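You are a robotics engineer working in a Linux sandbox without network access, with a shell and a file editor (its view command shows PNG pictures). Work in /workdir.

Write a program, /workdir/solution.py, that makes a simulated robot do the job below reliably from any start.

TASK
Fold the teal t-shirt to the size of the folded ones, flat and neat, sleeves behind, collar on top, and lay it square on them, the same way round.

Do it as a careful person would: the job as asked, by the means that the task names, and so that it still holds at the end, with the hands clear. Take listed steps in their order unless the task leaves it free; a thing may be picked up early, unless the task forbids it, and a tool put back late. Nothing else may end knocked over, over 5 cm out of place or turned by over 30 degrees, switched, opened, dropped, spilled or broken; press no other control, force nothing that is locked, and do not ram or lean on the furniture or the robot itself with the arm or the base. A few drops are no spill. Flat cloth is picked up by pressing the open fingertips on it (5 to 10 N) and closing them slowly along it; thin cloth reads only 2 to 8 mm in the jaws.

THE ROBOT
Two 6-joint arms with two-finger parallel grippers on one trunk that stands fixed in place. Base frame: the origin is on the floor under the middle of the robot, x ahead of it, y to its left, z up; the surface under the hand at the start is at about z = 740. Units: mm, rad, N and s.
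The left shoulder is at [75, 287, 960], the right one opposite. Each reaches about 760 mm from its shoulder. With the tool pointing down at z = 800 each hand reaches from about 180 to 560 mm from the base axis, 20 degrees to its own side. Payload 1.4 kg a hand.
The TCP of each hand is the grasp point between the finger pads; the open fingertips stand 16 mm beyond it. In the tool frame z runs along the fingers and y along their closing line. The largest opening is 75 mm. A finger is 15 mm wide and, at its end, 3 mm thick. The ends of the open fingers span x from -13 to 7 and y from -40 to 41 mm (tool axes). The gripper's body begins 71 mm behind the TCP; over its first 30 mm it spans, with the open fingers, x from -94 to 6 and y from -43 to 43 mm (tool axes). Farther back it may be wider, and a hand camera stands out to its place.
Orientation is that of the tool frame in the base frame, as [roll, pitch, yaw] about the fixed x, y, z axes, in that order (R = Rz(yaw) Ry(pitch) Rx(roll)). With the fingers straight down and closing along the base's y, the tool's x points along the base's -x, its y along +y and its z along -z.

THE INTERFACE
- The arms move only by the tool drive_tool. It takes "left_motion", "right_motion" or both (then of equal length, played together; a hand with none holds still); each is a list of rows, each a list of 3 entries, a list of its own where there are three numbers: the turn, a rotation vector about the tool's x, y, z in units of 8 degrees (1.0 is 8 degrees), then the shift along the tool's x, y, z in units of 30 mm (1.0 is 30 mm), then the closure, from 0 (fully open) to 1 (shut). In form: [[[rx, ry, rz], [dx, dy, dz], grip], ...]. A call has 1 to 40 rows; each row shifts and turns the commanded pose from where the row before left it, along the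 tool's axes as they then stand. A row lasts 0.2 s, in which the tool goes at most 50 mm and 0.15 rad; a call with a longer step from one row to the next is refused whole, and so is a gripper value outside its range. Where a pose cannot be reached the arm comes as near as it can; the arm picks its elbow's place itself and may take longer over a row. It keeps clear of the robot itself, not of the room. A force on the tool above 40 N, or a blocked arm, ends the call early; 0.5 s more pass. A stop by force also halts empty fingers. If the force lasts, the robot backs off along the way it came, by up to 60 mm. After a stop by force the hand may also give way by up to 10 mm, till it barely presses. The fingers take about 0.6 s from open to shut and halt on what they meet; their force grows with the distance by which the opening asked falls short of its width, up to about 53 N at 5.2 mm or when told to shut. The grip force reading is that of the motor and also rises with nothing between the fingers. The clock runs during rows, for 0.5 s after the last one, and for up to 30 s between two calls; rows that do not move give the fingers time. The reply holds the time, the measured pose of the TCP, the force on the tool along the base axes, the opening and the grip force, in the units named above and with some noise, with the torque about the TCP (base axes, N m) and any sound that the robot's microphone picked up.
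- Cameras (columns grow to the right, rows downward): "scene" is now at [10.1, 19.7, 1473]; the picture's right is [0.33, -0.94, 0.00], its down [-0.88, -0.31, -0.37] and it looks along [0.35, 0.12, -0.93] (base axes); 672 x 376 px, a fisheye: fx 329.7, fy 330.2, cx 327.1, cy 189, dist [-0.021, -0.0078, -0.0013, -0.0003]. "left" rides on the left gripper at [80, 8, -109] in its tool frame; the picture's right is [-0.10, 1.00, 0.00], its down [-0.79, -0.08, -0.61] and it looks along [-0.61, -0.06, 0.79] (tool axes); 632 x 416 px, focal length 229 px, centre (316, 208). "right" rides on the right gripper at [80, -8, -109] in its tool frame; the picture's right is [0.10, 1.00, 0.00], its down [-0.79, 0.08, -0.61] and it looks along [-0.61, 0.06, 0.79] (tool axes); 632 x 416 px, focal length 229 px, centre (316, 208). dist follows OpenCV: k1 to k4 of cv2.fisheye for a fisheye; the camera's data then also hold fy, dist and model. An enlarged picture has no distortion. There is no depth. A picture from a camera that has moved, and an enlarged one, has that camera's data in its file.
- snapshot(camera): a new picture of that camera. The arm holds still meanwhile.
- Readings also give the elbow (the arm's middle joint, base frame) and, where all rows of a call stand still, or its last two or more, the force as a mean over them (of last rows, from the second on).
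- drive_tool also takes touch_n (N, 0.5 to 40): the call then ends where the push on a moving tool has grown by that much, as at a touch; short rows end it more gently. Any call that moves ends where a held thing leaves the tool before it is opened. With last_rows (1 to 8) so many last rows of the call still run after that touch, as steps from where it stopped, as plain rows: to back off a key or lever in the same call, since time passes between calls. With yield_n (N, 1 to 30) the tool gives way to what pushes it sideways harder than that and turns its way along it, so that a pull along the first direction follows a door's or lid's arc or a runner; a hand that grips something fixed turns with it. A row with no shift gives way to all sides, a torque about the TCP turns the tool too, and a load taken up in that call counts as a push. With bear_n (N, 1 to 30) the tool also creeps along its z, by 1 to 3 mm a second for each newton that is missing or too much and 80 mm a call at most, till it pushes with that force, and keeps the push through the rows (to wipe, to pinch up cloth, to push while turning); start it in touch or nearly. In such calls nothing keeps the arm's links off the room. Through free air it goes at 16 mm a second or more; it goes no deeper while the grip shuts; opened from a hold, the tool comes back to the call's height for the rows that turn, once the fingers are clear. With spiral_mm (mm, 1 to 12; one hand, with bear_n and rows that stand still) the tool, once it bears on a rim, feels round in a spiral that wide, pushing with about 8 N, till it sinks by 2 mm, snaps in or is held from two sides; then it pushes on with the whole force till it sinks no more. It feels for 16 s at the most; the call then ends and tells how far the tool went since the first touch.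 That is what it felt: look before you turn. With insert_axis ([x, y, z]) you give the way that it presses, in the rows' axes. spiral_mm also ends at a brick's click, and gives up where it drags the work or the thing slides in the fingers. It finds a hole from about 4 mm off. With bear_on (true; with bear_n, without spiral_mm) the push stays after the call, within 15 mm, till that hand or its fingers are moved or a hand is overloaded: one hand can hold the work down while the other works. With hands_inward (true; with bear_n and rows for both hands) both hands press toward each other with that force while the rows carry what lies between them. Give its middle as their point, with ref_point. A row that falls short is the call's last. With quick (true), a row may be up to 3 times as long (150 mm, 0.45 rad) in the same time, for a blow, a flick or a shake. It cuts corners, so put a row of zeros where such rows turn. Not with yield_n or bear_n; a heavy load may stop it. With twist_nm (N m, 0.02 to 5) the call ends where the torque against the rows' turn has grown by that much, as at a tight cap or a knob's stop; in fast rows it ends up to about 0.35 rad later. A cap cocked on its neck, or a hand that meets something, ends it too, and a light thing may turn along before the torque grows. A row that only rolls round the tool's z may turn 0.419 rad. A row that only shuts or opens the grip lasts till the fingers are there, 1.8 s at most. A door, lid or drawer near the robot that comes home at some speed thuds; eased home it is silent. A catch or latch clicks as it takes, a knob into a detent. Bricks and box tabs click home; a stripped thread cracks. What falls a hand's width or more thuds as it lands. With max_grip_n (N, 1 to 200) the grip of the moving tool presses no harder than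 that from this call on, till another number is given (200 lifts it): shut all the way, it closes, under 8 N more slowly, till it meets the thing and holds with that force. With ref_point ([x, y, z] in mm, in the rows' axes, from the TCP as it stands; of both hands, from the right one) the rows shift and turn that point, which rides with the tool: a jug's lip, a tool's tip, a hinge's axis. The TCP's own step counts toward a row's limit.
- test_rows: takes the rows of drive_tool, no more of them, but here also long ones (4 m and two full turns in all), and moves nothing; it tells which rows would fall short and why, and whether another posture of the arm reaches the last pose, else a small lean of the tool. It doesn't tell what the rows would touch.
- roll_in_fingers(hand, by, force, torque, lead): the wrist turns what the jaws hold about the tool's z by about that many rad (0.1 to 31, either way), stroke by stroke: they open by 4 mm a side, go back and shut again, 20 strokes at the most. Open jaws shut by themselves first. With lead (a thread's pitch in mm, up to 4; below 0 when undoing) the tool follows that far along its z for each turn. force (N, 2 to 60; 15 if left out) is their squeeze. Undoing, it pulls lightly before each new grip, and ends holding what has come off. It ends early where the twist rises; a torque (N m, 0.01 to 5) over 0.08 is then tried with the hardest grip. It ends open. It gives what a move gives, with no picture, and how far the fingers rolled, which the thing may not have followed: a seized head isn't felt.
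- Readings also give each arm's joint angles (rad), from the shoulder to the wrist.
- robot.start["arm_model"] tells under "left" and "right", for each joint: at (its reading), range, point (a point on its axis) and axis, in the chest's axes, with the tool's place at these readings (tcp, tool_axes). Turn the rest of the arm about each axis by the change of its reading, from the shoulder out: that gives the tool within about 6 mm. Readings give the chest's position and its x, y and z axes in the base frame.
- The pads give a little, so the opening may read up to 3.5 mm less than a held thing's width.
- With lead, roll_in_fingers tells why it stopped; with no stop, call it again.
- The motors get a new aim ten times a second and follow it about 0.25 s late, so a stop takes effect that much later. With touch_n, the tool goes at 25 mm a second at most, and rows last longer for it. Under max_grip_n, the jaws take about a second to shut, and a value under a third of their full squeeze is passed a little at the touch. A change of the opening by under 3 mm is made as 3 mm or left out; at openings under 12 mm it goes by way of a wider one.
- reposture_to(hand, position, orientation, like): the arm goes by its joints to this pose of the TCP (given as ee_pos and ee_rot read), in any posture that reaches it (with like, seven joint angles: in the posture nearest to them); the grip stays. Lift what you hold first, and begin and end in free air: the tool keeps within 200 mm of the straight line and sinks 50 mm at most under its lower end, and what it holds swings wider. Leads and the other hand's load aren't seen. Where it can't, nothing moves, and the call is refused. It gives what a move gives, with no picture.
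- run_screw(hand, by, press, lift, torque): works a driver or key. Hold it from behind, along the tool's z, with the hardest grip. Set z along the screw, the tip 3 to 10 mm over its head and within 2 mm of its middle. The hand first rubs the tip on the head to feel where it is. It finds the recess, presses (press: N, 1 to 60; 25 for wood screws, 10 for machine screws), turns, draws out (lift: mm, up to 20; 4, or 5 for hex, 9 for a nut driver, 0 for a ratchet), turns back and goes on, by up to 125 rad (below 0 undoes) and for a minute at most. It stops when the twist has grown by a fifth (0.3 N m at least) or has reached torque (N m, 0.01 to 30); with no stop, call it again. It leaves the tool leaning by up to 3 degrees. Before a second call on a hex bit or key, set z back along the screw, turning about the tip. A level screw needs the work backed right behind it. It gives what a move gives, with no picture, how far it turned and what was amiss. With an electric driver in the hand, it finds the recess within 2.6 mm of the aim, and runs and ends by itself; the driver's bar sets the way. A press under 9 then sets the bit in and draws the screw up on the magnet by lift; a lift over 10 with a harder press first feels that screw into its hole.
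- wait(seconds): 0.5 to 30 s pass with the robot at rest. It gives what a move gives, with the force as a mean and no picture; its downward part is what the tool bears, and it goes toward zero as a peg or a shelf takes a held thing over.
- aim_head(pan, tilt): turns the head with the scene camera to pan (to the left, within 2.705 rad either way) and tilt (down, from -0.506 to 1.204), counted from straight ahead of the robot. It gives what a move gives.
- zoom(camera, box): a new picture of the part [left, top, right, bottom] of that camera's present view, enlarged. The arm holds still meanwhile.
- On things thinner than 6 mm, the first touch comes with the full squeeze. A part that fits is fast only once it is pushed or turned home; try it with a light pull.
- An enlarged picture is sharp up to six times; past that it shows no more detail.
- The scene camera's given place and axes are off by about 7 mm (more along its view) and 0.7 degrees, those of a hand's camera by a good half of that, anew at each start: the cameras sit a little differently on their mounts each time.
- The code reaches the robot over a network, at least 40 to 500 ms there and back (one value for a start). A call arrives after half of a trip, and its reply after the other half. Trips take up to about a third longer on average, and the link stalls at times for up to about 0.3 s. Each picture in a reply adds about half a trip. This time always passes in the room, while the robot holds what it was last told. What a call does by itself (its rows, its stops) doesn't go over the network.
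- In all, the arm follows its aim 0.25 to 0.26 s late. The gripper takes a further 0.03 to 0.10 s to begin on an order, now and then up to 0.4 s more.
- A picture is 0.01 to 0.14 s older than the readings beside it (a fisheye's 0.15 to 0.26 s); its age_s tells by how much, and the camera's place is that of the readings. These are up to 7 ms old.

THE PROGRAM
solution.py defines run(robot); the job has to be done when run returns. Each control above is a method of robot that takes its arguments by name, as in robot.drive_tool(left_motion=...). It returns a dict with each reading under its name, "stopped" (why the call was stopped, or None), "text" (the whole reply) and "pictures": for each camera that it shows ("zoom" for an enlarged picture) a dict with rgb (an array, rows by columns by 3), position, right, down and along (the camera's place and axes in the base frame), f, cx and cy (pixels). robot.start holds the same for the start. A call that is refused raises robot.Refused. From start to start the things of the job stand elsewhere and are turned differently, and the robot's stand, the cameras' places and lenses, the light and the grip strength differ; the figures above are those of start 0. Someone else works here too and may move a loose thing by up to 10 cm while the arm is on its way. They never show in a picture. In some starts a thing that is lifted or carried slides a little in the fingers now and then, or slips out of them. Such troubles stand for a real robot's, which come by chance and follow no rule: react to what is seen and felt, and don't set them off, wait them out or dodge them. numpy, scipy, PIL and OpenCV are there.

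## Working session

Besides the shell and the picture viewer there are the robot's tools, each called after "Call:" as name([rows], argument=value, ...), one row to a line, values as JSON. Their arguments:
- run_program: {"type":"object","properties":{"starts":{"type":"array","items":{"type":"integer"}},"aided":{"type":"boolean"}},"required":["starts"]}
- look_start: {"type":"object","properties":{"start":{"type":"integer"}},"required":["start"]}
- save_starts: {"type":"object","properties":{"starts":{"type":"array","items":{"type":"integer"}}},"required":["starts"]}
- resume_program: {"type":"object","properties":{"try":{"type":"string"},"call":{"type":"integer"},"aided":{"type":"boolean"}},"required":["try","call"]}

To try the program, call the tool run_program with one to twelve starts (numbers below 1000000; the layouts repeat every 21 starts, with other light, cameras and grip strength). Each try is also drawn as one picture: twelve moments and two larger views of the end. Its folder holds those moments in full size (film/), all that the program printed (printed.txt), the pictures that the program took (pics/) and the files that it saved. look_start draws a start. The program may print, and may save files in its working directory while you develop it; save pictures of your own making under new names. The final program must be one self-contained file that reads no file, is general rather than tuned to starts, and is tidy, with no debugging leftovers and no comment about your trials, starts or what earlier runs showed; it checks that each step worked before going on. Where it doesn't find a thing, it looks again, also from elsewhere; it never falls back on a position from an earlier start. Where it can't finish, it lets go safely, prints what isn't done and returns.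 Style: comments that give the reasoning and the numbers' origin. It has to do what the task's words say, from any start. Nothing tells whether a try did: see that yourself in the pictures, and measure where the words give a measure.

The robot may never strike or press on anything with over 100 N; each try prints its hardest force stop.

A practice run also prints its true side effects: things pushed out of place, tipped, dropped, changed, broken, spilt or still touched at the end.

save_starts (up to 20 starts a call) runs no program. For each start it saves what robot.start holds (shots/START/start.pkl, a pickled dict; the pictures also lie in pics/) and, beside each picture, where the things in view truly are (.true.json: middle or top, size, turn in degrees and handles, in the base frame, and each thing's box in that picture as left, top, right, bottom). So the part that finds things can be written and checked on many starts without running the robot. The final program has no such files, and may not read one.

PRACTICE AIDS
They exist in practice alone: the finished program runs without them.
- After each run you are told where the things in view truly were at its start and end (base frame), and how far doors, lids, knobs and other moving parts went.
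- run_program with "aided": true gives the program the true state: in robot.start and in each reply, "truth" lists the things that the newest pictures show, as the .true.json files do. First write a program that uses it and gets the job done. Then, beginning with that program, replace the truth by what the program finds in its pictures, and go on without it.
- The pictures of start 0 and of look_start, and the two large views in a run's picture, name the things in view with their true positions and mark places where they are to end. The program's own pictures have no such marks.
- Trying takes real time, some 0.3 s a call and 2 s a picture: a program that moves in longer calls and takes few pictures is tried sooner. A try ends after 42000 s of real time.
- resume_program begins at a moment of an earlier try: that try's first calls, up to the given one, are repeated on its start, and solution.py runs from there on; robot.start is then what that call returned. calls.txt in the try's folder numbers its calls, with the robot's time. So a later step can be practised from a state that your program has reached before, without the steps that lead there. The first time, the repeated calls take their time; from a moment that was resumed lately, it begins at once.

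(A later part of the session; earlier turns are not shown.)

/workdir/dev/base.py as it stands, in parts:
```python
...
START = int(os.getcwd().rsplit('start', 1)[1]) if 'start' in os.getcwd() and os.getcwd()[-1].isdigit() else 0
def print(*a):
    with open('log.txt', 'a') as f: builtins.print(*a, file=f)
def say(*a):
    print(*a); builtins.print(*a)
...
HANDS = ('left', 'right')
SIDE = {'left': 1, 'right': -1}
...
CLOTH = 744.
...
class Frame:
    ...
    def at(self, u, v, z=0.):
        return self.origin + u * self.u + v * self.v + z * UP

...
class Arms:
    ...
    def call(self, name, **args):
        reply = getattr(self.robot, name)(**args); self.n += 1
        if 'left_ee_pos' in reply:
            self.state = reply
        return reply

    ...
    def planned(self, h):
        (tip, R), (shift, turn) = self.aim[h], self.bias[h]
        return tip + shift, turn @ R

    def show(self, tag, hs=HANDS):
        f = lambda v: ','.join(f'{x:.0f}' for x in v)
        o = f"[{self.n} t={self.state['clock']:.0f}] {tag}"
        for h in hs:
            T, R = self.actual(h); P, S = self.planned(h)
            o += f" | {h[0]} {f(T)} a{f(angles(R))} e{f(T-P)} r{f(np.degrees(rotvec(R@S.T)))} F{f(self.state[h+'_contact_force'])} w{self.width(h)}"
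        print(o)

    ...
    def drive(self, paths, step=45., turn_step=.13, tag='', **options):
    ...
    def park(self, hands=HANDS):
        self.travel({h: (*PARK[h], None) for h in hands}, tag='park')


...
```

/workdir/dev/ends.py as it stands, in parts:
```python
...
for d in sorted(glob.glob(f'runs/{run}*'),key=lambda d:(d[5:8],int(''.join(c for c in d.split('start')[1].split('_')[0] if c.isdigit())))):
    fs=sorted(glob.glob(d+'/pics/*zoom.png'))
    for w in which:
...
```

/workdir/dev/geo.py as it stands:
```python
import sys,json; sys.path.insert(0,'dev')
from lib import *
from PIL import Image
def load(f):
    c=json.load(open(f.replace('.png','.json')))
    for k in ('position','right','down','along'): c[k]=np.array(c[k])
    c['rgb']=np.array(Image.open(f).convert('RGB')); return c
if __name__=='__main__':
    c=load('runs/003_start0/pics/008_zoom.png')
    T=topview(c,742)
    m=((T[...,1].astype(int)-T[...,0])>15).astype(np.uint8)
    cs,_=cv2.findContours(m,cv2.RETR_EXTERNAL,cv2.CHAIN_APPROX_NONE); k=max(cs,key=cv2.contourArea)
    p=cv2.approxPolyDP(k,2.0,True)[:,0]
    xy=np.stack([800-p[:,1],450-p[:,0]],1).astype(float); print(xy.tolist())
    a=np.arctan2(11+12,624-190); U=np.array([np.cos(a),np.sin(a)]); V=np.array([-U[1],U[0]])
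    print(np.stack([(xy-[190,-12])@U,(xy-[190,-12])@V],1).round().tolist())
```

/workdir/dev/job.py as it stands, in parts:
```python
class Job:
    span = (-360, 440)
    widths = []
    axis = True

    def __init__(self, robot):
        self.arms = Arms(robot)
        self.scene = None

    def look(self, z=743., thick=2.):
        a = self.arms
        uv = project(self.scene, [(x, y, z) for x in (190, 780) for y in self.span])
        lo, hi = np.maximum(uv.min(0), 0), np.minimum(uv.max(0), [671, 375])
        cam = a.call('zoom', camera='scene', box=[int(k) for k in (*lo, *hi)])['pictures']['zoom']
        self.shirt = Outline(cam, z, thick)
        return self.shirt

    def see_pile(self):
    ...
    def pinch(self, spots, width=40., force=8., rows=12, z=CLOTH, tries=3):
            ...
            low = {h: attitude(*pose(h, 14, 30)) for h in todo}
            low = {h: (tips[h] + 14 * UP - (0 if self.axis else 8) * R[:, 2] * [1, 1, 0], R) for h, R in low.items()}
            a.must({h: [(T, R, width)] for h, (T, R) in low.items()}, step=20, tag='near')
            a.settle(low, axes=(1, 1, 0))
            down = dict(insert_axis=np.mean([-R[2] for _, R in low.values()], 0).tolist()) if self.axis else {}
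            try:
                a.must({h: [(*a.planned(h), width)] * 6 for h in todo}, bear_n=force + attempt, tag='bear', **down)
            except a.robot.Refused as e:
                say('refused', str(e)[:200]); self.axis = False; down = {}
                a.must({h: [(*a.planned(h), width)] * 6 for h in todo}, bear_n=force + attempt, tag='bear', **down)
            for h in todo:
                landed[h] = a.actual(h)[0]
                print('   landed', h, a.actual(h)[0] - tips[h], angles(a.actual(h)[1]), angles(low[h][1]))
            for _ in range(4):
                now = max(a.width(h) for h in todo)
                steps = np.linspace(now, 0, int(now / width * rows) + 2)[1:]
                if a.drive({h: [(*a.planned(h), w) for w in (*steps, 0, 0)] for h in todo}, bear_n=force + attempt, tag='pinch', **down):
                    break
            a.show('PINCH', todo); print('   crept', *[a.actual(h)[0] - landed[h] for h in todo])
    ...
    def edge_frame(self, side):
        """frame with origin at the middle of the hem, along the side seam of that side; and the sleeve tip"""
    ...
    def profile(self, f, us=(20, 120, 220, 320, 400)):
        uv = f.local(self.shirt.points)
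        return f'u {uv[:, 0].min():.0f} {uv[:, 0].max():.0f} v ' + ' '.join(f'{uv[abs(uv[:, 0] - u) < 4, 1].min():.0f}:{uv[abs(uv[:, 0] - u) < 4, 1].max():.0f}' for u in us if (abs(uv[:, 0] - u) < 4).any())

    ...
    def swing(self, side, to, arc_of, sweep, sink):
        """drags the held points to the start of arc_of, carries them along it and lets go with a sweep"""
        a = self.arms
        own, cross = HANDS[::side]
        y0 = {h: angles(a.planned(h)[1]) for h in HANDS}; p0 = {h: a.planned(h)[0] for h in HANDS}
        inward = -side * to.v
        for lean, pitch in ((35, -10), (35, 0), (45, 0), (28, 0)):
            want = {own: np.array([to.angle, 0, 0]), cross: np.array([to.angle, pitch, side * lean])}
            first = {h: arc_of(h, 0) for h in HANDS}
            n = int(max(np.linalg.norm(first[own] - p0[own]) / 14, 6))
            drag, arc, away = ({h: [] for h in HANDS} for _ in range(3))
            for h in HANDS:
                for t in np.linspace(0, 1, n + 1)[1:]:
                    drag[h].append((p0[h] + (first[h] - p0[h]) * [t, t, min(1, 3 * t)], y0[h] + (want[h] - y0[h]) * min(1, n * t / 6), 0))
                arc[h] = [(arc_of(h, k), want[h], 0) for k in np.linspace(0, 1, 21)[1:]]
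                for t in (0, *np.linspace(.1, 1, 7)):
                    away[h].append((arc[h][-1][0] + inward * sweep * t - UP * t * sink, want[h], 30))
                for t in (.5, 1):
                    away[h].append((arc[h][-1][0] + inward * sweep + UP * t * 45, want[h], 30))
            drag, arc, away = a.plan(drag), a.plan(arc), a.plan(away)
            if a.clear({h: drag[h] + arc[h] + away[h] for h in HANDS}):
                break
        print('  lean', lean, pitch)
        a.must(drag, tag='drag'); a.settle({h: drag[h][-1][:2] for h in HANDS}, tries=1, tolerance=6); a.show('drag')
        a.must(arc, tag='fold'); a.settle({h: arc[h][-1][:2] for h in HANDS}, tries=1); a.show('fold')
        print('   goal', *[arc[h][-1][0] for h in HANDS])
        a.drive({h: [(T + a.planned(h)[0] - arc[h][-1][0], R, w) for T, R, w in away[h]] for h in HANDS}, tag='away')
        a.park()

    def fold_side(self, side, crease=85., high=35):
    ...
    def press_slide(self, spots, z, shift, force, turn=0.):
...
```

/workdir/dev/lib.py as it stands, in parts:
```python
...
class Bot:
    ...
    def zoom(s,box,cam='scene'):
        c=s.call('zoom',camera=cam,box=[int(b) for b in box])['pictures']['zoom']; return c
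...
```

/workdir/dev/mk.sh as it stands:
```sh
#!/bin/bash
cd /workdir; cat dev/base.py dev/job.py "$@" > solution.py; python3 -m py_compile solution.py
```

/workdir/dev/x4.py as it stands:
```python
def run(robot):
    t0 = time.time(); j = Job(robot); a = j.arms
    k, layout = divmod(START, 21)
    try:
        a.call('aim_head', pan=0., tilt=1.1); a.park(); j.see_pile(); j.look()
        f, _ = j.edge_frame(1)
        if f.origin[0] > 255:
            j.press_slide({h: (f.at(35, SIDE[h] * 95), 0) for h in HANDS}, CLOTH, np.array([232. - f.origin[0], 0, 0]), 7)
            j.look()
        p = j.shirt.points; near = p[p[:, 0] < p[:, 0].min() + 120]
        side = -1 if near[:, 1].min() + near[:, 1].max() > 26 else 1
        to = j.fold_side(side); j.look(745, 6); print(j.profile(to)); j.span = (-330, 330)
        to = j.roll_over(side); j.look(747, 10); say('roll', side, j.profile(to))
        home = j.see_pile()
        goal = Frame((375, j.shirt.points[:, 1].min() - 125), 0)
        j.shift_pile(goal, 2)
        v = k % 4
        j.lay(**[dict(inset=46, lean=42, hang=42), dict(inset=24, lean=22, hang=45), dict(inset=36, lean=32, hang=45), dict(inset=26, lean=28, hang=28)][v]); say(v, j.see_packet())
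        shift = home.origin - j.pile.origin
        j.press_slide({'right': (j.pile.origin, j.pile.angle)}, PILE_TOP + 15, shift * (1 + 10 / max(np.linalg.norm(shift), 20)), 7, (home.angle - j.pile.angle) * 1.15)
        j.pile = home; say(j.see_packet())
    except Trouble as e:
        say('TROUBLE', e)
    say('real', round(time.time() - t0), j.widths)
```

View /workdir/pics/a.png

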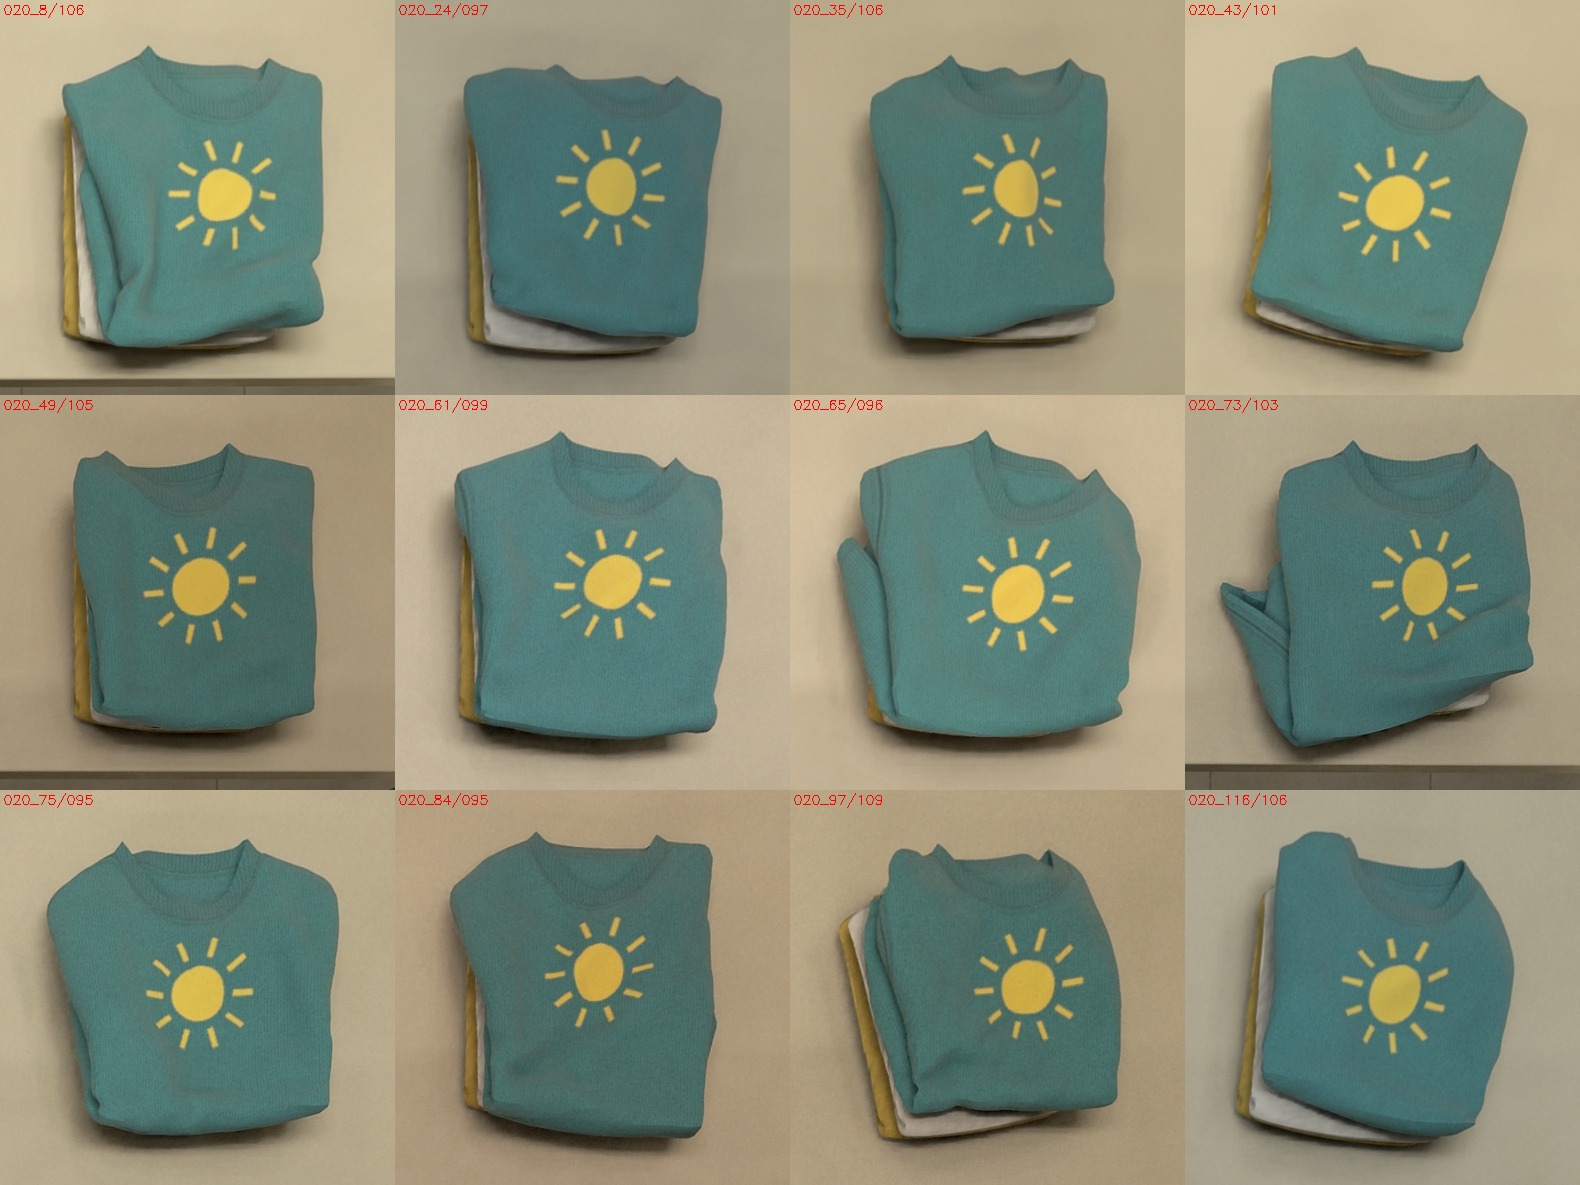

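View /workdir/pics/sheet.png

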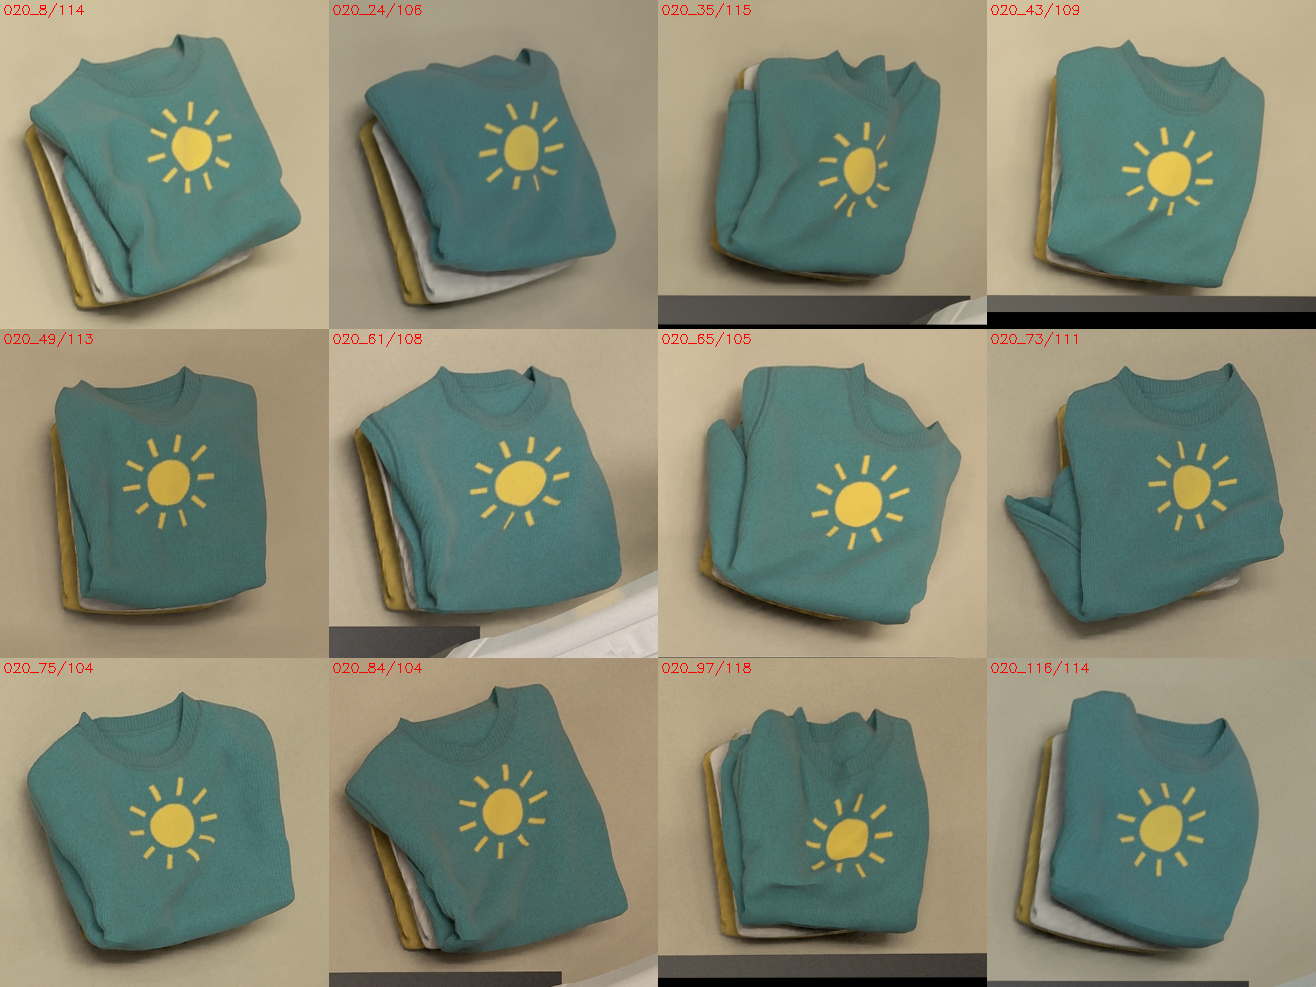

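```bash
cd /workdir && cat dev/sheet.py; python3 - <<'E'
import glob,cv2,numpy as np
ims=[]
for d in sorted(glob.glob('runs/020*'),key=lambda d:(int(d.split('start')[1])//21%4,d)):
    f=sorted(glob.glob(d+'/pics/*zoom.png'))[-3]
    im=cv2.imread(f); im=cv2.resize(im,(400,int(400*im.shape[0]/im.shape[1]))); im=(255*(im/255.)**.7).astype(np.uint8)
    o=np.zeros((330,400,3),np.uint8); o[:min(330,im.shape[0])]=im[:330]
    cv2.putText(o,d[9:]+' v%d'%(int(d.split('start')[1])//21%4),(3,14),0,.5,(0,0,255),1); ims.append(o)
cv2.imwrite('pics/sheet.png',np.vstack([np.hstack(ims[i:i+4]) for i in range(0,12,4)]))
E
for d in runs/020*; do echo == $d; sed -n '/strip/,$p' $d/log.txt | grep -E 'landed|crept|laid|!' | cut -c1-170; done | head -90
```

```text
import sys,glob,os
from PIL import Image, ImageDraw
# usage: sheet.py w cols glob...
w,cols=int(sys.argv[1]),int(sys.argv[2])
files=[f for g in sys.argv[3:] for f in sorted(glob.glob('runs/'+g+'.png')) if '/000_' not in f]
ims=[Image.open(f).convert('RGB') for f in files]
ims=[i.resize((w,int(i.height*w/i.width)),Image.LANCZOS) for i in ims]
rows=[ims[i:i+cols] for i in range(0,len(ims),cols)]
W=Image.new('RGB',(w*min(cols,len(ims)),sum(max(i.height for i in r) for r in rows))); y=0;k=0
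D=ImageDraw.Draw(W)
for r in rows:
    for j,i in enumerate(r):
        W.paste(i,(j*w,y)); D.text((j*w+3,y+3),'/'.join(files[k].split('/')[1::2])[:-4],fill=(255,255,0)); k+=1
    y+=max(i.height for i in r)
W.save('pics/sheet.png'); print(len(files),W.size)
== runs/020_start116
   landed left [ 1.1 -0.6  7.5] [-90.2  22.2   0.4] [-90.4  22.    0. ]
   landed right [0.5 2.8 3.9] [89.8 22.9  0. ] [89.6 22.   0. ]
    ! stopped in row 7 (left hand): the held thing left the tool; the commanded pose is now the measured one
   crept [ 6.7 -0.8  0.3] [2.1 1.7 0.6]
[81 t=197] laid | l 290,-176,817 a-95,48,34 e2,-16,23 r-6,-3,-1 F-1,0,5 w7.0 | r 274,-304,806 a81,40,-12 e2,5,2 r1,-1,0 F1,1,0 w5.7
== runs/020_start24
   landed left [-0.2 -0.6  7. ] [-87.8  22.2  -0.3] [-88.  22.  -0.]
   landed right [-2.5  1.9  0.2] [92.1 22.3  0.5] [92. 22.  0.]
   crept [ 0.9 -3.9  0.2] [2.9 1.  0.6]
[74 t=162] laid | l 278,-140,808 a-92,45,32 e4,1,0 r0,-2,-0 F-0,1,3 w3.6 | r 270,-278,806 a85,40,-22 e2,0,1 r0,-1,1 F1,-1,1 w5.2
== runs/020_start35
   landed left [-2.8 -0.8  3.2] [-89.5  22.2  -0.7] [-89.7  22.    0. ]
   landed right [-1.   0.3  5.5] [90.5 22.1 -0.2] [90.3 22.   0. ]
   crept [ 3.9 -4.   0.6] [4.7 4.7 0.5]
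[79 t=191] laid | l 285,-171,804 a-92,44,28 e-3,2,-4 r0,0,-0 F-1,2,2 w6.0 | r 281,-308,805 a83,39,-23 e-9,3,1 r1,2,1 F1,-0,-0 w6.3
== runs/020_start43
   landed left [ 1.4 -7.9  8.2] [-90.4  34.2   0.1] [-89.5  32.    0. ]
   landed right [-1.   5.2  3.8] [91.1 33.7  0.5] [90.5 32.   0. ]
   crept [ 3.2 -4.8 -0.1] [4.  5.3 0.5]
[79 t=184] laid | l 284,-169,805 a-100,45,35 e-2,6,-14 r3,1,0 F0,0,2 w5.9 | r 260,-281,803 a80,42,-13 e-6,-6,4 r-3,2,-1 F-0,1,1 w5.1
== runs/020_start49
   landed left [ 2.4 -4.7 10.5] [-92.2  33.2   1. ] [-92.3  32.    0. ]
   landed right [-0.7  3.7 12.9] [87.7 33.2  0.4] [87.7 32.   0. ]
   crept [ 3.4 -6.3 -0.6] [7.9 1.9 0.3]
[80 t=191] laid | l 290,-171,805 a-92,45,35 e-4,7,-18 r3,1,-0 F0,-1,2 w4.8 | r 287,-291,803 a84,40,-28 e-9,-5,1 r-3,2,-1 F-1,3,0 w5.4
== runs/020_start61
   landed left [-1.1 -2.1 15.3] [-90.3  32.9  -0.5] [-90.4  32.    0. ]
   landed right [-1.1  2.5  2.5] [89.6 32.7  0.5] [89.6 32.   0. ]
   crept [ 5.3 -4.  -0.1] [ 4.8  5.2 -0.2]
[74 t=190] laid | l 282,-141,806 a-93,44,16 e7,3,-10 r2,-3,1 F0,1,3 w5.7 | r 275,-278,805 a86,40,-17 e-6,-8,6 r-3,1,0 F1,0,1 w4.8
== runs/020_start65
   landed left [-0.  -5.1 14.2] [-89.6  29.4  -0.2] [-89.9  28.    0. ]
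   landed right [-0.8  1.1 10.4] [90.2 28.  -0.1] [90.1 28.   0. ]
   crept [ 6.1 -0.3 -0.8] [2.4 4.5 0.2]
    ! right hand out of reach, approached as far as the arm can: row 1 (row 1: joint 3 at its end (1 is at the shoulder); short by 4.0 mm and 0.035 rad)
[74 t=169] laid | l 297,-134,803 a-92,27,32 e0,0,0 r0,0,0 F1,-2,1 w4.5 | r 292,-276,807 a89,26,-33 e0,0,0 r0,0,0 F-2,2,0 w5.0
== runs/020_start73
   landed left [-0.3 -0.9  3.4] [-94.2  28.4  -0.4] [-94.7  28.    0. ]
   landed right [2.  6.3 4.7] [85.3 29.6 -0.4] [85.3 28.   0. ]
   crept [ 3.3 -4.6  0.3] [6.2 3.8 0.2]
[79 t=189] laid | l 293,-181,806 a-90,28,31 e3,1,-6 r1,-1,-0 F2,-2,1 w5.1 | r 292,-319,803 a90,27,-33 e-17,2,-3 r-0,4,0 F-1,0,2 w7.0
== runs/020_start75
   landed left [-2.7 -3.6  2.3] [-91.5  28.7  -0.4] [-91.4  28.    0. ]
   landed right [-3.2  1.6  2. ] [89.  28.4  0.7] [88.6 28.  -0. ]
   crept [ 4.1 -5.7  0.7] [5.9 5.1 0.2]
[73 t=157] laid | l 285,-178,802 a-92,27,33 e-4,11,-14 r4,2,-0 F1,-0,0 w6.6 | r 282,-332,804 a87,25,-29 e-8,-4,2 r-2,2,-1 F-0,1,2 w5.0
== runs/020_start8
   landed left [ 2.4 -7.2 15.2] [-89.5  44.    0.1] [-89.2  42.    0. ]
   landed right [-1.3  0.3 12.7] [91.3 42.  -0. ] [90.8 42.   0. ]
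   crept [ 3.8 -3.8 -0.4] [ 0.5 -0.4 -0.2]
[81 t=179] laid | l 286,-195,807 a-92,42,24 e6,-2,-10 r2,-1,1 F0,-2,2 w6.1 | r 286,-279,806 a86,38,-28 e2,7,-10 r4,-1,3 F-0,1,-0 w4.2
== runs/020_start84
   landed left [ 1.1 -4.3 11.1] [-90.1  43.2   0.1] [-90.3  42.    0. ]
   landed right [-5.5 -0.   6.6] [89.9 42.   0.8] [89.7 42.   0. ]
    ! stopped in row 12 (left hand): the held thing left the tool; the commanded pose is now the measured one
    ! stopped in row 1 (left hand): the held thing left the tool; the commanded pose is now the measured one
   crept [  6.8 -14.5  -0.2] [1.8 0.8 0.3]
[74 t=166] laid | l 280,-147,806 a-92,41,30 e2,-6,-8 r0,0,0 F0,-3,1 w5.1 | r 278,-241,807 a90,42,-20 e2,7,1 r2,-0,1 F1,1,-1 w5.9
== runs/020_start97
   landed left [  2.5 -10.2   7.4] [-92.   45.3   1. ] [-90.9  42.    0. ]
   landed right [1.2 3.4 7. ] [88.8 43.1 -0. ] [89.1 42.   0. ]
    ! stopped in row 13 (left hand): the held thing left the tool; the commanded pose is now the measured one
   crept [  6.5 -14.2   0.3] [0.8 2.9 0.9]
[83 t=177] laid | l 278,-217,798 a-79,37,18 e11,27,-30 r10,-2,1 F-2,7,3 w6.3 | r 298,-301,807 a93,35,-10 e16,10,5 r4,-4,-2 F5,-4,8 w5.3
```

View /workdir/pics/sheet.png

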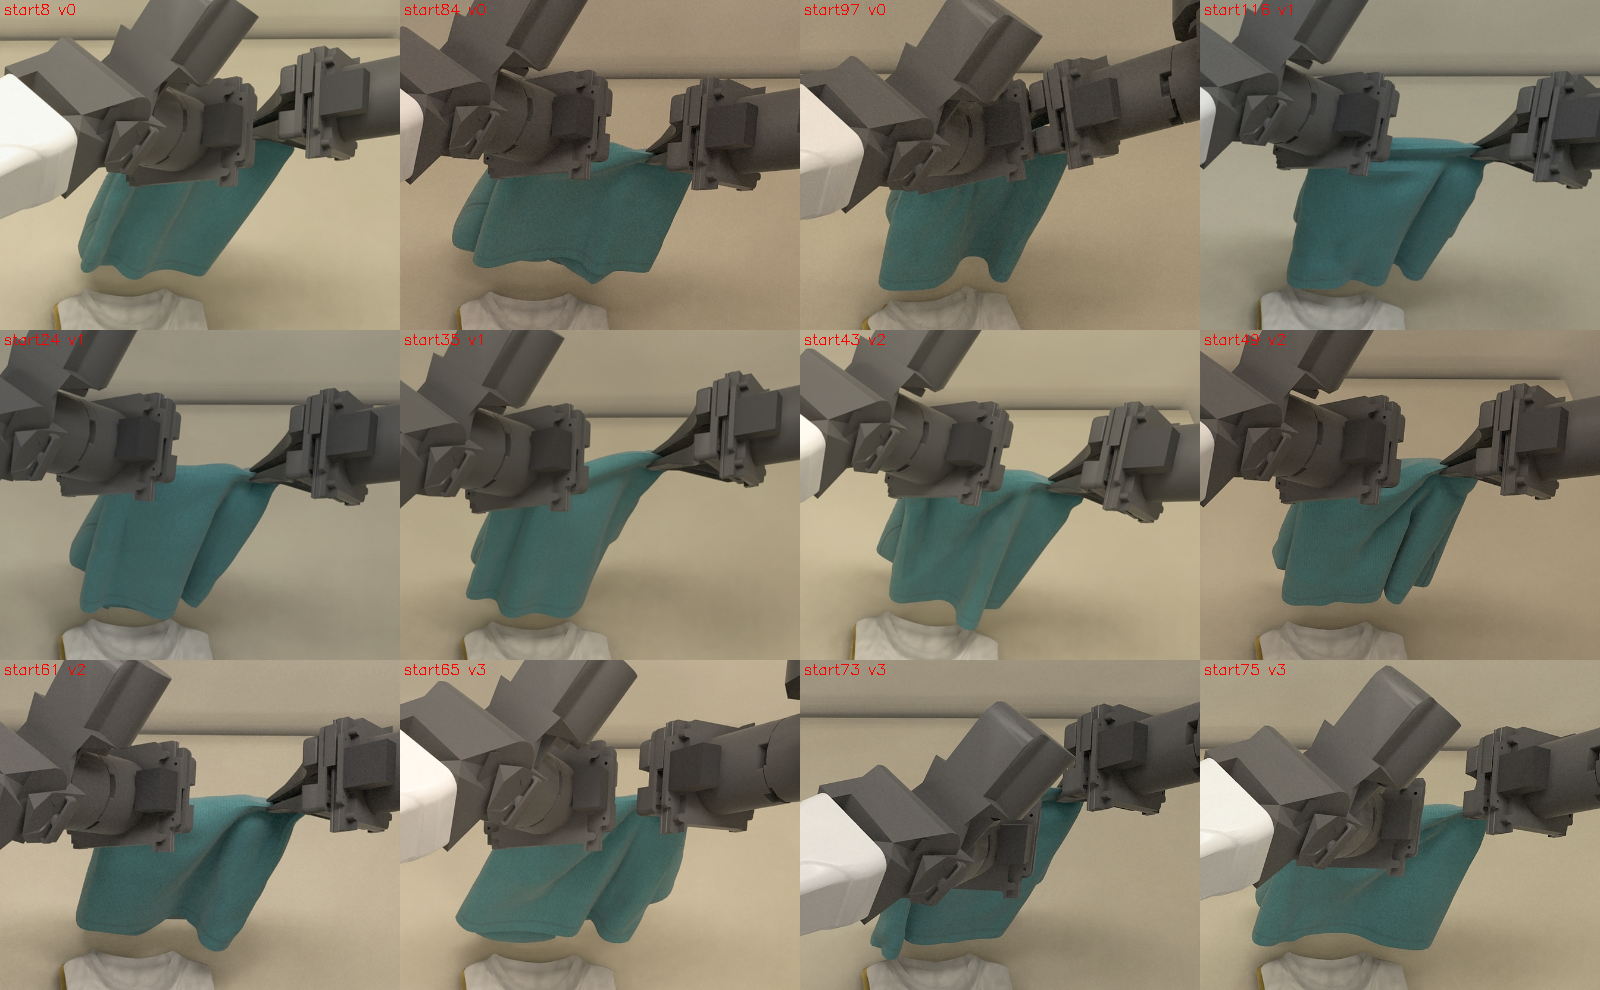

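```bash
cd /workdir && python3 dev/ends.py 020 12 .62 '[-4]' 748 '(250,125)'; cp pics/sheet.png pics/a.png; python3 dev/ends.py 020 6 .62 '[-5]' 745 '(260,205)'; python3 - <<'E'
import cv2,numpy as np
a=cv2.imread('/workdir/pics/a.png');b=cv2.imread('/workdir/pics/sheet.png')
w=max(a.shape[1],b.shape[1]); p=lambda i:np.pad(i,((0,0),(0,w-i.shape[1]),(0,0)))
cv2.imwrite('/workdir/pics/sheet.png',np.vstack([p(a),p(b)]))
E
for s in 8 24 35 43 49 61 65 73 75 84 97 116; do d=runs/020_start$s; echo "== $s $(grep -E 'crease' $d/log.txt | awk '{printf "crease %.0f %.0f",$2,$3}') | $(grep -E '^u ' $d/log.txt | head -1) | $(grep strip $d/log.txt | sed 's/.*\] //') | $(grep -E 'lean' $d/log.txt | tr -d '\n')"; grep -E 'pile \[|shift' $d/log.txt | tail -n +3| tr -d '\n' | sed 's/  */ /g; s/ 0. \]//g'; echo; done
```

```text
(309, 1848, 3)
(642, 1518, 3)
== 8 crease 64 82 | u -12 443 v -93:136 -95:141 -92:147 -91:244 -91:128 | 0.8 442 174 u -5 442 v -81:90 -87:83 -90:87 -90:90 -91:95 |   lean 35 -10  lean 35 -10
 pile [ 488.6 -341.6 17.9 [221.2 177.8] shift [-113.6 105.6 -18 pile [ 373.8 -233.5 -0.6 [218.2 176.9]
== 24 crease 77 92 | u -12 434 v -147:96 -147:99 -148:104 -240:107 -115:107 | 2.0 438 194 u -5 438 v -101:91 -90:92 -90:93 -93:92 -95:93 |   lean 35 -10  lean 35 -10
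 pile [ 413.6 -446.5 14.3 [218.8 175.7] shift [-38.6 236.5 -14 pile [ 361. -210. 0.] -1.5 [216. 176.]
== 35 crease 73 81 | u 1 423 v -94:143 -98:144 -99:145 -99:235 -99:87 | 0.3 427 189 u -1 427 v -88:101 -89:88 -90:86 -88:90 -87:91 |   lean 35 -10  lean 35 -10
 pile [ 307.4 -374.7 -11.6 [215.7 176.5] shift [ 67.6 135.7 12 pile [ 362.8 -275. -2.7 [214.7 175.6] shift [12.2 36. 3 pile [ 372.7 -241.6 -0.9 [213.9 175.8]
== 43 crease 77 88 | u -5 436 v -91:150 -94:154 -93:156 -92:248 -93:129 | 0.5 441 184 u -1 441 v -90:93 -93:91 -95:92 -94:95 -95:98 |   lean 35 0  lean 35 -10
 pile [ 291.5 -294. -1.5 [213. 176.] shift [83.5 55. 2 pile [ 331. -258.1 -7.1 [218.5 177. ] shift [44. 19.1 7 pile [ 361.3 -239.1 -10.2 [218.9 177.8]
== 49 crease 80 76 | u -1 443 v -90:155 -89:155 -90:154 -90:233 -89:147 | -2.3 440 192 u -10 440 v -96:95 -94:95 -92:94 -90:89 -87:87 |   lean 35 -10  lean 35 -10
 pile [ 455. -283.1 -12.8 [216.5 176.7] shift [-80. 45.1 13 pile [ 377. -230. 0.] -1.5 [216. 176.]
== 61 crease 83 88 | u -29 420 v -158:91 -159:94 -200:92 -246:92 -89:90 | -0.4 441 209 u -7 441 v -111:98 -97:101 -100:102 -101:99 -97:98 |   lean 35 0  lean 35 -10
 pile [ 333. -485.9 10.8 [218.8 174.4] shift [ 42. 269.9 -11 pile [ 368. -212. 0.] -1.5 [218. 176.]
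== 65 crease 79 85 | u -15 429 v -154:91 -154:97 -153:99 -242:100 -107:98 | 0.1 437 190 u -5 437 v -98:92 -91:94 -90:93 -91:90 -97:89 |   lean 35 0  lean 35 -10
 pile [ 336.5 -378.8 -17.4 [219. 176.7] shift [ 38.5 175.8 17 pile [ 381. -206. 0.] -1.5 [216. 176.]
== 73 crease 79 84 | u -2 442 v -79:165 -85:163 -88:160 -91:239 -93:150 | -4.7 436 185 u -5 436 v -92:94 -94:95 -95:92 -92:94 -88:87 |   lean 35 -10  lean 35 -10
 pile [ 457.3 -354.9 1.6 [212. 173.5] shift [-82.3 106.9 -2 pile [ 381.7 -253.1 0.1 [214. 174.1]
== 75 crease 71 75 | u -5 444 v -76:161 -79:159 -82:158 -84:238 -86:150 | -1.4 444 206 u -5 444 v -102:104 -100:101 -100:96 -93:93 -88:93 |   lean 35 0  lean 35 -10
 pile [ 410.3 -370.9 8.8 [219. 176.4] shift [-35.3 128.9 -9 pile [ 373.7 -255.5 -0.9 [215.8 175.7]
== 84 crease 69 70 | u -14 424 v -148:88 -148:86 -148:87 -236:88 -95:88 | -0.3 432 183 u -3 432 v -95:88 -89:91 -91:92 -91:89 -87:86 |   lean 35 0  lean 35 -10
 pile [ 341.4 -406.7 17.8 [214.4 173.9] shift [ 33.6 210.7 -18 pile [ 368. -188. 0.] -1.5 [214. 172.]
== 97 crease 75 85 | u -4 436 v -91:149 -90:152 -92:154 -93:242 -93:126 | -0.9 432 189 u -4 432 v -90:101 -87:89 -90:86 -88:91 -86:87 |   lean 35 0  lean 35 -10
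 pile [ 295.5 -226. 0.4 [199. 176.2] shift [ 79.5 -11. 0 pile [ 320.9 -239.4 7.2 [217.5 176.5] shift [54.1 2.4 -7 pile [ 366.3 -239.5 11.7 [218.3 175.1]
== 116 crease 68 79 | u -17 435 v -91:143 -91:147 -89:151 -89:244 -88:119 | -0.4 445 177 u -1 445 v -84:95 -89:90 -92:87 -90:90 -88:91 |   lean 35 -10  lean 35 -10
 pile [ 350.3 -374.5 -8.0 [220.7 177.5] shift [ 24.7 128.5 8 pile [ 367.3 -247.5 -5.6 [222. 177.8] shift [7.7 1.5 6 pile [ 367.7 -246.6 -5.9 [220.7 178.2]
```

View /workdir/pics/sheet.png

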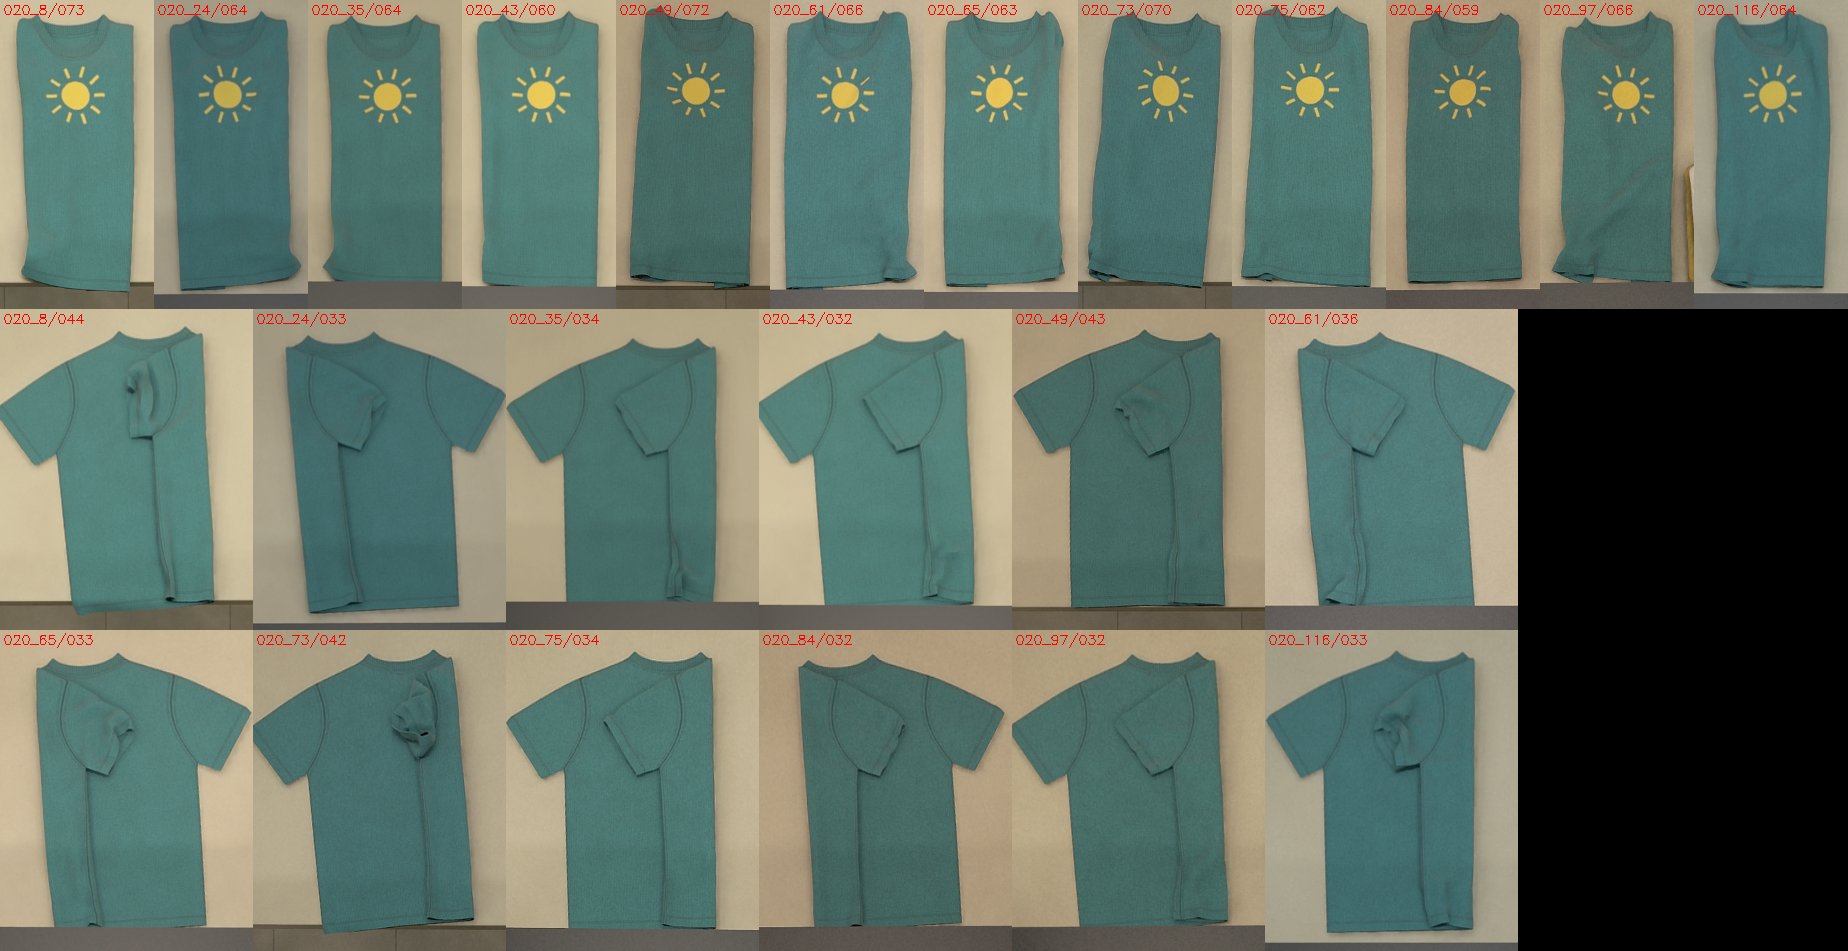

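```bash
cd /workdir && for s in 8 73 116 49 75 97; do d=runs/020_start$s; echo "== $s"; sed -n '1,/^u /p' $d/log.txt | grep -vE 'reg d|pile|press|slid|goal|crept|lean' | uniq | tail -n +2 | cut -c1-190; done
```

```text
== 8
  frame [238.3  36.9   0. ] 2.3 tip [ 341.5 -258.1] top 453.0
   landed left [-4.8  2.9 12.4] [ 2.2 -4.1 -0.1] [ 2.3 -2.7  0. ]
[18 t=36] PINCH | l 282,-121,757 a2,-3,-1 e0,0,0 r0,0,0 F1,-2,10 w3.1
   landed right [3.3 0.1 0. ] [ 2.6 15.4  0.3] [ 2.3 14.8  0. ]
[26 t=52] PINCH | r 588,-188,744 a3,16,1 e0,0,0 r0,0,0 F-3,0,10 w2.1
[29 t=55] drag | l 281,-118,777 a2,-8,-35 e10,-7,-10 r-0,-3,1 F2,-2,-2 w3.1 | r 583,-190,798 a2,17,0 e-1,-4,-12 r-2,0,1 F0,0,-3 w2.1
[31 t=61] fold | l 276,-24,775 a1,-9,-35 e9,-3,-13 r0,-3,1 F-0,0,-3 w3.1 | r 576,56,774 a-0,31,16 e-4,-9,-19 r-2,1,0 F-1,-0,-0 w2.1
u -12 443 v -93:136 -95:141 -92:147 -91:244 -91:128
== 73
  frame [239.2  92.3   0. ] 6.9 tip [ 330.4 -256.8] top 443.0
   landed left [-1.1 -1.1  2.2] [ 6.5 -0.8 -0.6] [ 6.9 -0.   0. ]
[17 t=37] PINCH | l 292,-58,747 a6,-2,0 e0,0,0 r0,0,0 F-3,3,7 w2.7
   landed right [2.6 0.7 0.2] [ 6.8 22.   0.4] [ 7.1 21.4  0.2]
[24 t=58] PINCH | r 597,-104,744 a7,23,1 e0,0,0 r0,0,0 F2,1,12 w1.6
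[27 t=61] drag | l 294,-83,777 a7,-10,-35 e6,-3,-6 r-1,-2,-0 F-1,1,-1 w2.7 | r 585,-128,797 a6,19,4 e-7,-6,-13 r-2,2,-1 F5,2,-1 w1.6
[29 t=66] fold | l 282,18,774 a7,-10,-35 e5,-2,-11 r0,-1,0 F1,-1,-2 w2.7 | r 558,112,771 a3,31,23 e-8,-8,-20 r-3,2,0 F6,4,-3 w1.6
u -2 442 v -79:165 -85:163 -88:160 -91:239 -93:150
== 116
  frame [237.6  50.8   0. ] -0.9 tip [ 340.  -258.5] top 454.0
   landed left [-2.6 -1.4  8.8] [ -0.5 -12.5  -0. ] [ -1.  -11.5   0.1]
[11 t=23] PINCH | l 265,-105,753 a-0,-14,1 e0,0,0 r0,0,0 F1,0,9 w3.0
   landed right [-2.2  0.5  2.6] [-0.7  3.8  0.1] [-0.9  3.9  0. ]
[17 t=43] PINCH | r 564,-193,746 a-1,4,1 e0,0,0 r0,0,0 F-3,0,9 w3.4
[20 t=47] drag | l 275,-112,779 a-3,-12,-33 e8,-6,-12 r-2,-3,-0 F2,-1,-2 w3.0 | r 565,-194,799 a-1,5,1 e2,-3,-12 r-1,0,0 F0,-0,-1 w3.4
[22 t=53] fold | l 270,-4,775 a-3,-15,-33 e7,-5,-15 r-1,-3,1 F0,-1,-2 w3.0 | r 568,53,772 a-4,20,15 e-2,-7,-18 r-2,1,0 F0,-1,-1 w3.4
u -17 435 v -91:143 -91:147 -89:151 -89:244 -88:119
== 49
  frame [240.6 130.3   0. ] 0.8 tip [ 336.7 -258. ] top 450.0
   landed left [ 1.3 -0.1  1.3] [ 1.1  0.5 -0.1] [ 0.8 -0.   0. ]
[18 t=40] PINCH | l 280,-23,745 a1,0,1 e0,0,0 r0,0,0 F-1,3,10 w2.4
   landed right [-0.2  0.6  7.9] [ 1.2 17.8  0.1] [ 1.  18.   0.2]
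[25 t=61] PINCH | r 578,-103,752 a1,19,1 e0,0,0 r0,0,0 F1,2,8 w2.0
[28 t=65] drag | l 282,-88,777 a1,-10,-35 e6,-5,-7 r-1,-1,0 F-1,1,-1 w2.0 | r 569,-166,799 a0,14,3 e-5,-6,-8 r-2,2,-1 F6,2,-0 w2.0
[30 t=70] fold | l 283,11,775 a1,-9,-35 e4,-4,-11 r0,-1,1 F-0,-0,-2 w2.0 | r 568,78,771 a-3,28,21 e-5,-10,-17 r-3,2,0 F6,4,-1 w2.0
u -1 443 v -90:155 -89:155 -90:154 -90:233 -89:147
== 75
  frame [197.9  40.9   0. ] 2.4 tip [ 337.4 -257.6] top 450.0
   landed left [-1.8 -1.2 -0.2] [ 2.2 -0.2 -0.2] [ 2.4 -0.   0. ]
[10 t=19] pinch | l 238,-114,744 a2,-1,-0 e-3,3,1 r0,1,-0 F1,1,4 w4.6
    ! stopped in row 11 (left hand): the held thing left the tool; the commanded pose is now the measured one
[11 t=21] PINCH | l 237,-113,743 a2,-2,0 e0,0,0 r0,0,0 F2,-1,11 w3.0
   landed right [1.  1.2 0.1] [ 2.2  1.  -0. ] [2.4 1.1 0. ]
[18 t=40] PINCH | r 538,-183,744 a2,1,1 e0,0,0 r0,0,0 F0,-0,9 w4.3
   test: right hand would fall short: row 20, 22 (row 20: the arm would meet the other arm; short by 15.0 mm and 0.017 rad; another posture of the arm reaches the last pose)
[22 t=43] drag | l 241,-117,780 a2,-2,-32 e-2,1,-9 r0,-0,-1 F1,-1,-2 w3.0 | r 542,-181,800 a2,3,1 e2,0,-8 r0,-0,-0 F-2,-1,-1 w4.3
[24 t=49] fold | l 235,-13,776 a2,-3,-31 e3,-0,-9 r0,-1,1 F-0,-0,-2 w3.0 | r 530,61,776 a0,17,14 e2,-2,-11 r-1,-0,0 F-2,-2,-0 w4.0
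u -5 444 v -76:161 -79:159 -82:158 -84:238 -86:150
== 97
  frame [204.3  92.6   0. ] 3.4 tip [ 334.8 -256.8] top 447.0
   landed left [ 3.  -0.1 -4.1] [3.  0.3 0.1] [ 3.4 -0.   0. ]
[9 t=18] PINCH | l 251,-59,737 a3,-0,1 e0,0,0 r0,0,0 F1,3,10 w2.6
   landed right [-4.8  0.6  3.1] [3.3 3.5 0.3] [3.3 4.6 0. ]
[16 t=38] PINCH | r 540,-123,747 a3,3,2 e0,0,0 r0,0,0 F2,-0,11 w4.0
   test: right hand would fall short: row 20, 21, 22, 23 (row 20: the arm would meet the other arm; short by 11.0 mm and 0.017 rad; another posture of the arm reaches the last pose)
[20 t=42] drag | l 255,-88,779 a4,-6,-29 e0,-3,-8 r-2,-0,-0 F1,-1,-2 w2.3 | r 540,-150,800 a3,4,0 e3,-2,-7 r-1,-1,-1 F3,1,-0 w4.0
[22 t=47] fold | l 246,15,776 a4,-7,-28 e4,-7,-9 r-1,-1,1 F0,-0,-2 w2.3 | r 532,97,780 a1,20,15 e6,-4,-10 r-1,-1,0 F-6,-4,1 w4.0
u -4 436 v -91:149 -90:152 -92:154 -93:242 -93:126
```

```bash
cd /workdir && python3 dev/sheet.py 470 4 '020_start8/pics/0[0-3]*right' '020_start73/pics/0[0-3]*right' '020_start116/pics/0[0-2]*right' '020_start75/pics/0[0-2]*right'
```

```text
4 (1880, 309)
```

```bash
cd /workdir && python3 - <<'E'
s=open('dev/job.py').read()
s=s.replace("""        a.drive({h: [(T + a.planned(h)[0] - arc[h][-1][0], R, w) for T, R, w in away[h]] for h in HANDS}, tag='away')
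""","""        away = {h: [(T + a.planned(h)[0] - arc[h][-1][0], R, w) for T, R, w in away[h]] for h in HANDS}
        if self.film:
            for i, k in ((0, 0), (0, 1), (1, 4), (4, 8), (8, 10)):
                if k: a.drive({h: away[h][i:k] for h in HANDS}, tag='away'); a.show('away', [own])
                a.call('snapshot', camera=own)
        else:
            a.drive(away, tag='away')
""")
s=s.replace("    axis = True\n","    axis = False\n    film = False\n")
open('dev/job.py','w').write(s)
E
cat > dev/x5.py <<'E'


def run(robot):
    t0 = time.time(); j = Job(robot); a = j.arms; j.film = True; j.axis = True
    k, layout = divmod(START, 21)
    try:
        a.call('aim_head', pan=0., tilt=1.1); a.park(); j.see_pile(); j.look()
        f, _ = j.edge_frame(1)
        if f.origin[0] > 255:
            j.press_slide({h: (f.at(35, SIDE[h] * 95), 0) for h in HANDS}, CLOTH, np.array([232. - f.origin[0], 0, 0]), 7)
            j.look()
        p = j.shirt.points; near = p[p[:, 0] < p[:, 0].min() + 120]
        side = -1 if near[:, 1].min() + near[:, 1].max() > 26 else 1
        to = j.fold_side(side); j.look(745, 6); print(j.profile(to)); j.span = (-330, 330)
    except Trouble as e:
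        say('TROUBLE', e)
    say('real', round(time.time() - t0), j.widths)
E
sh dev/mk.sh dev/x5.py
```

```text
(no output)
```

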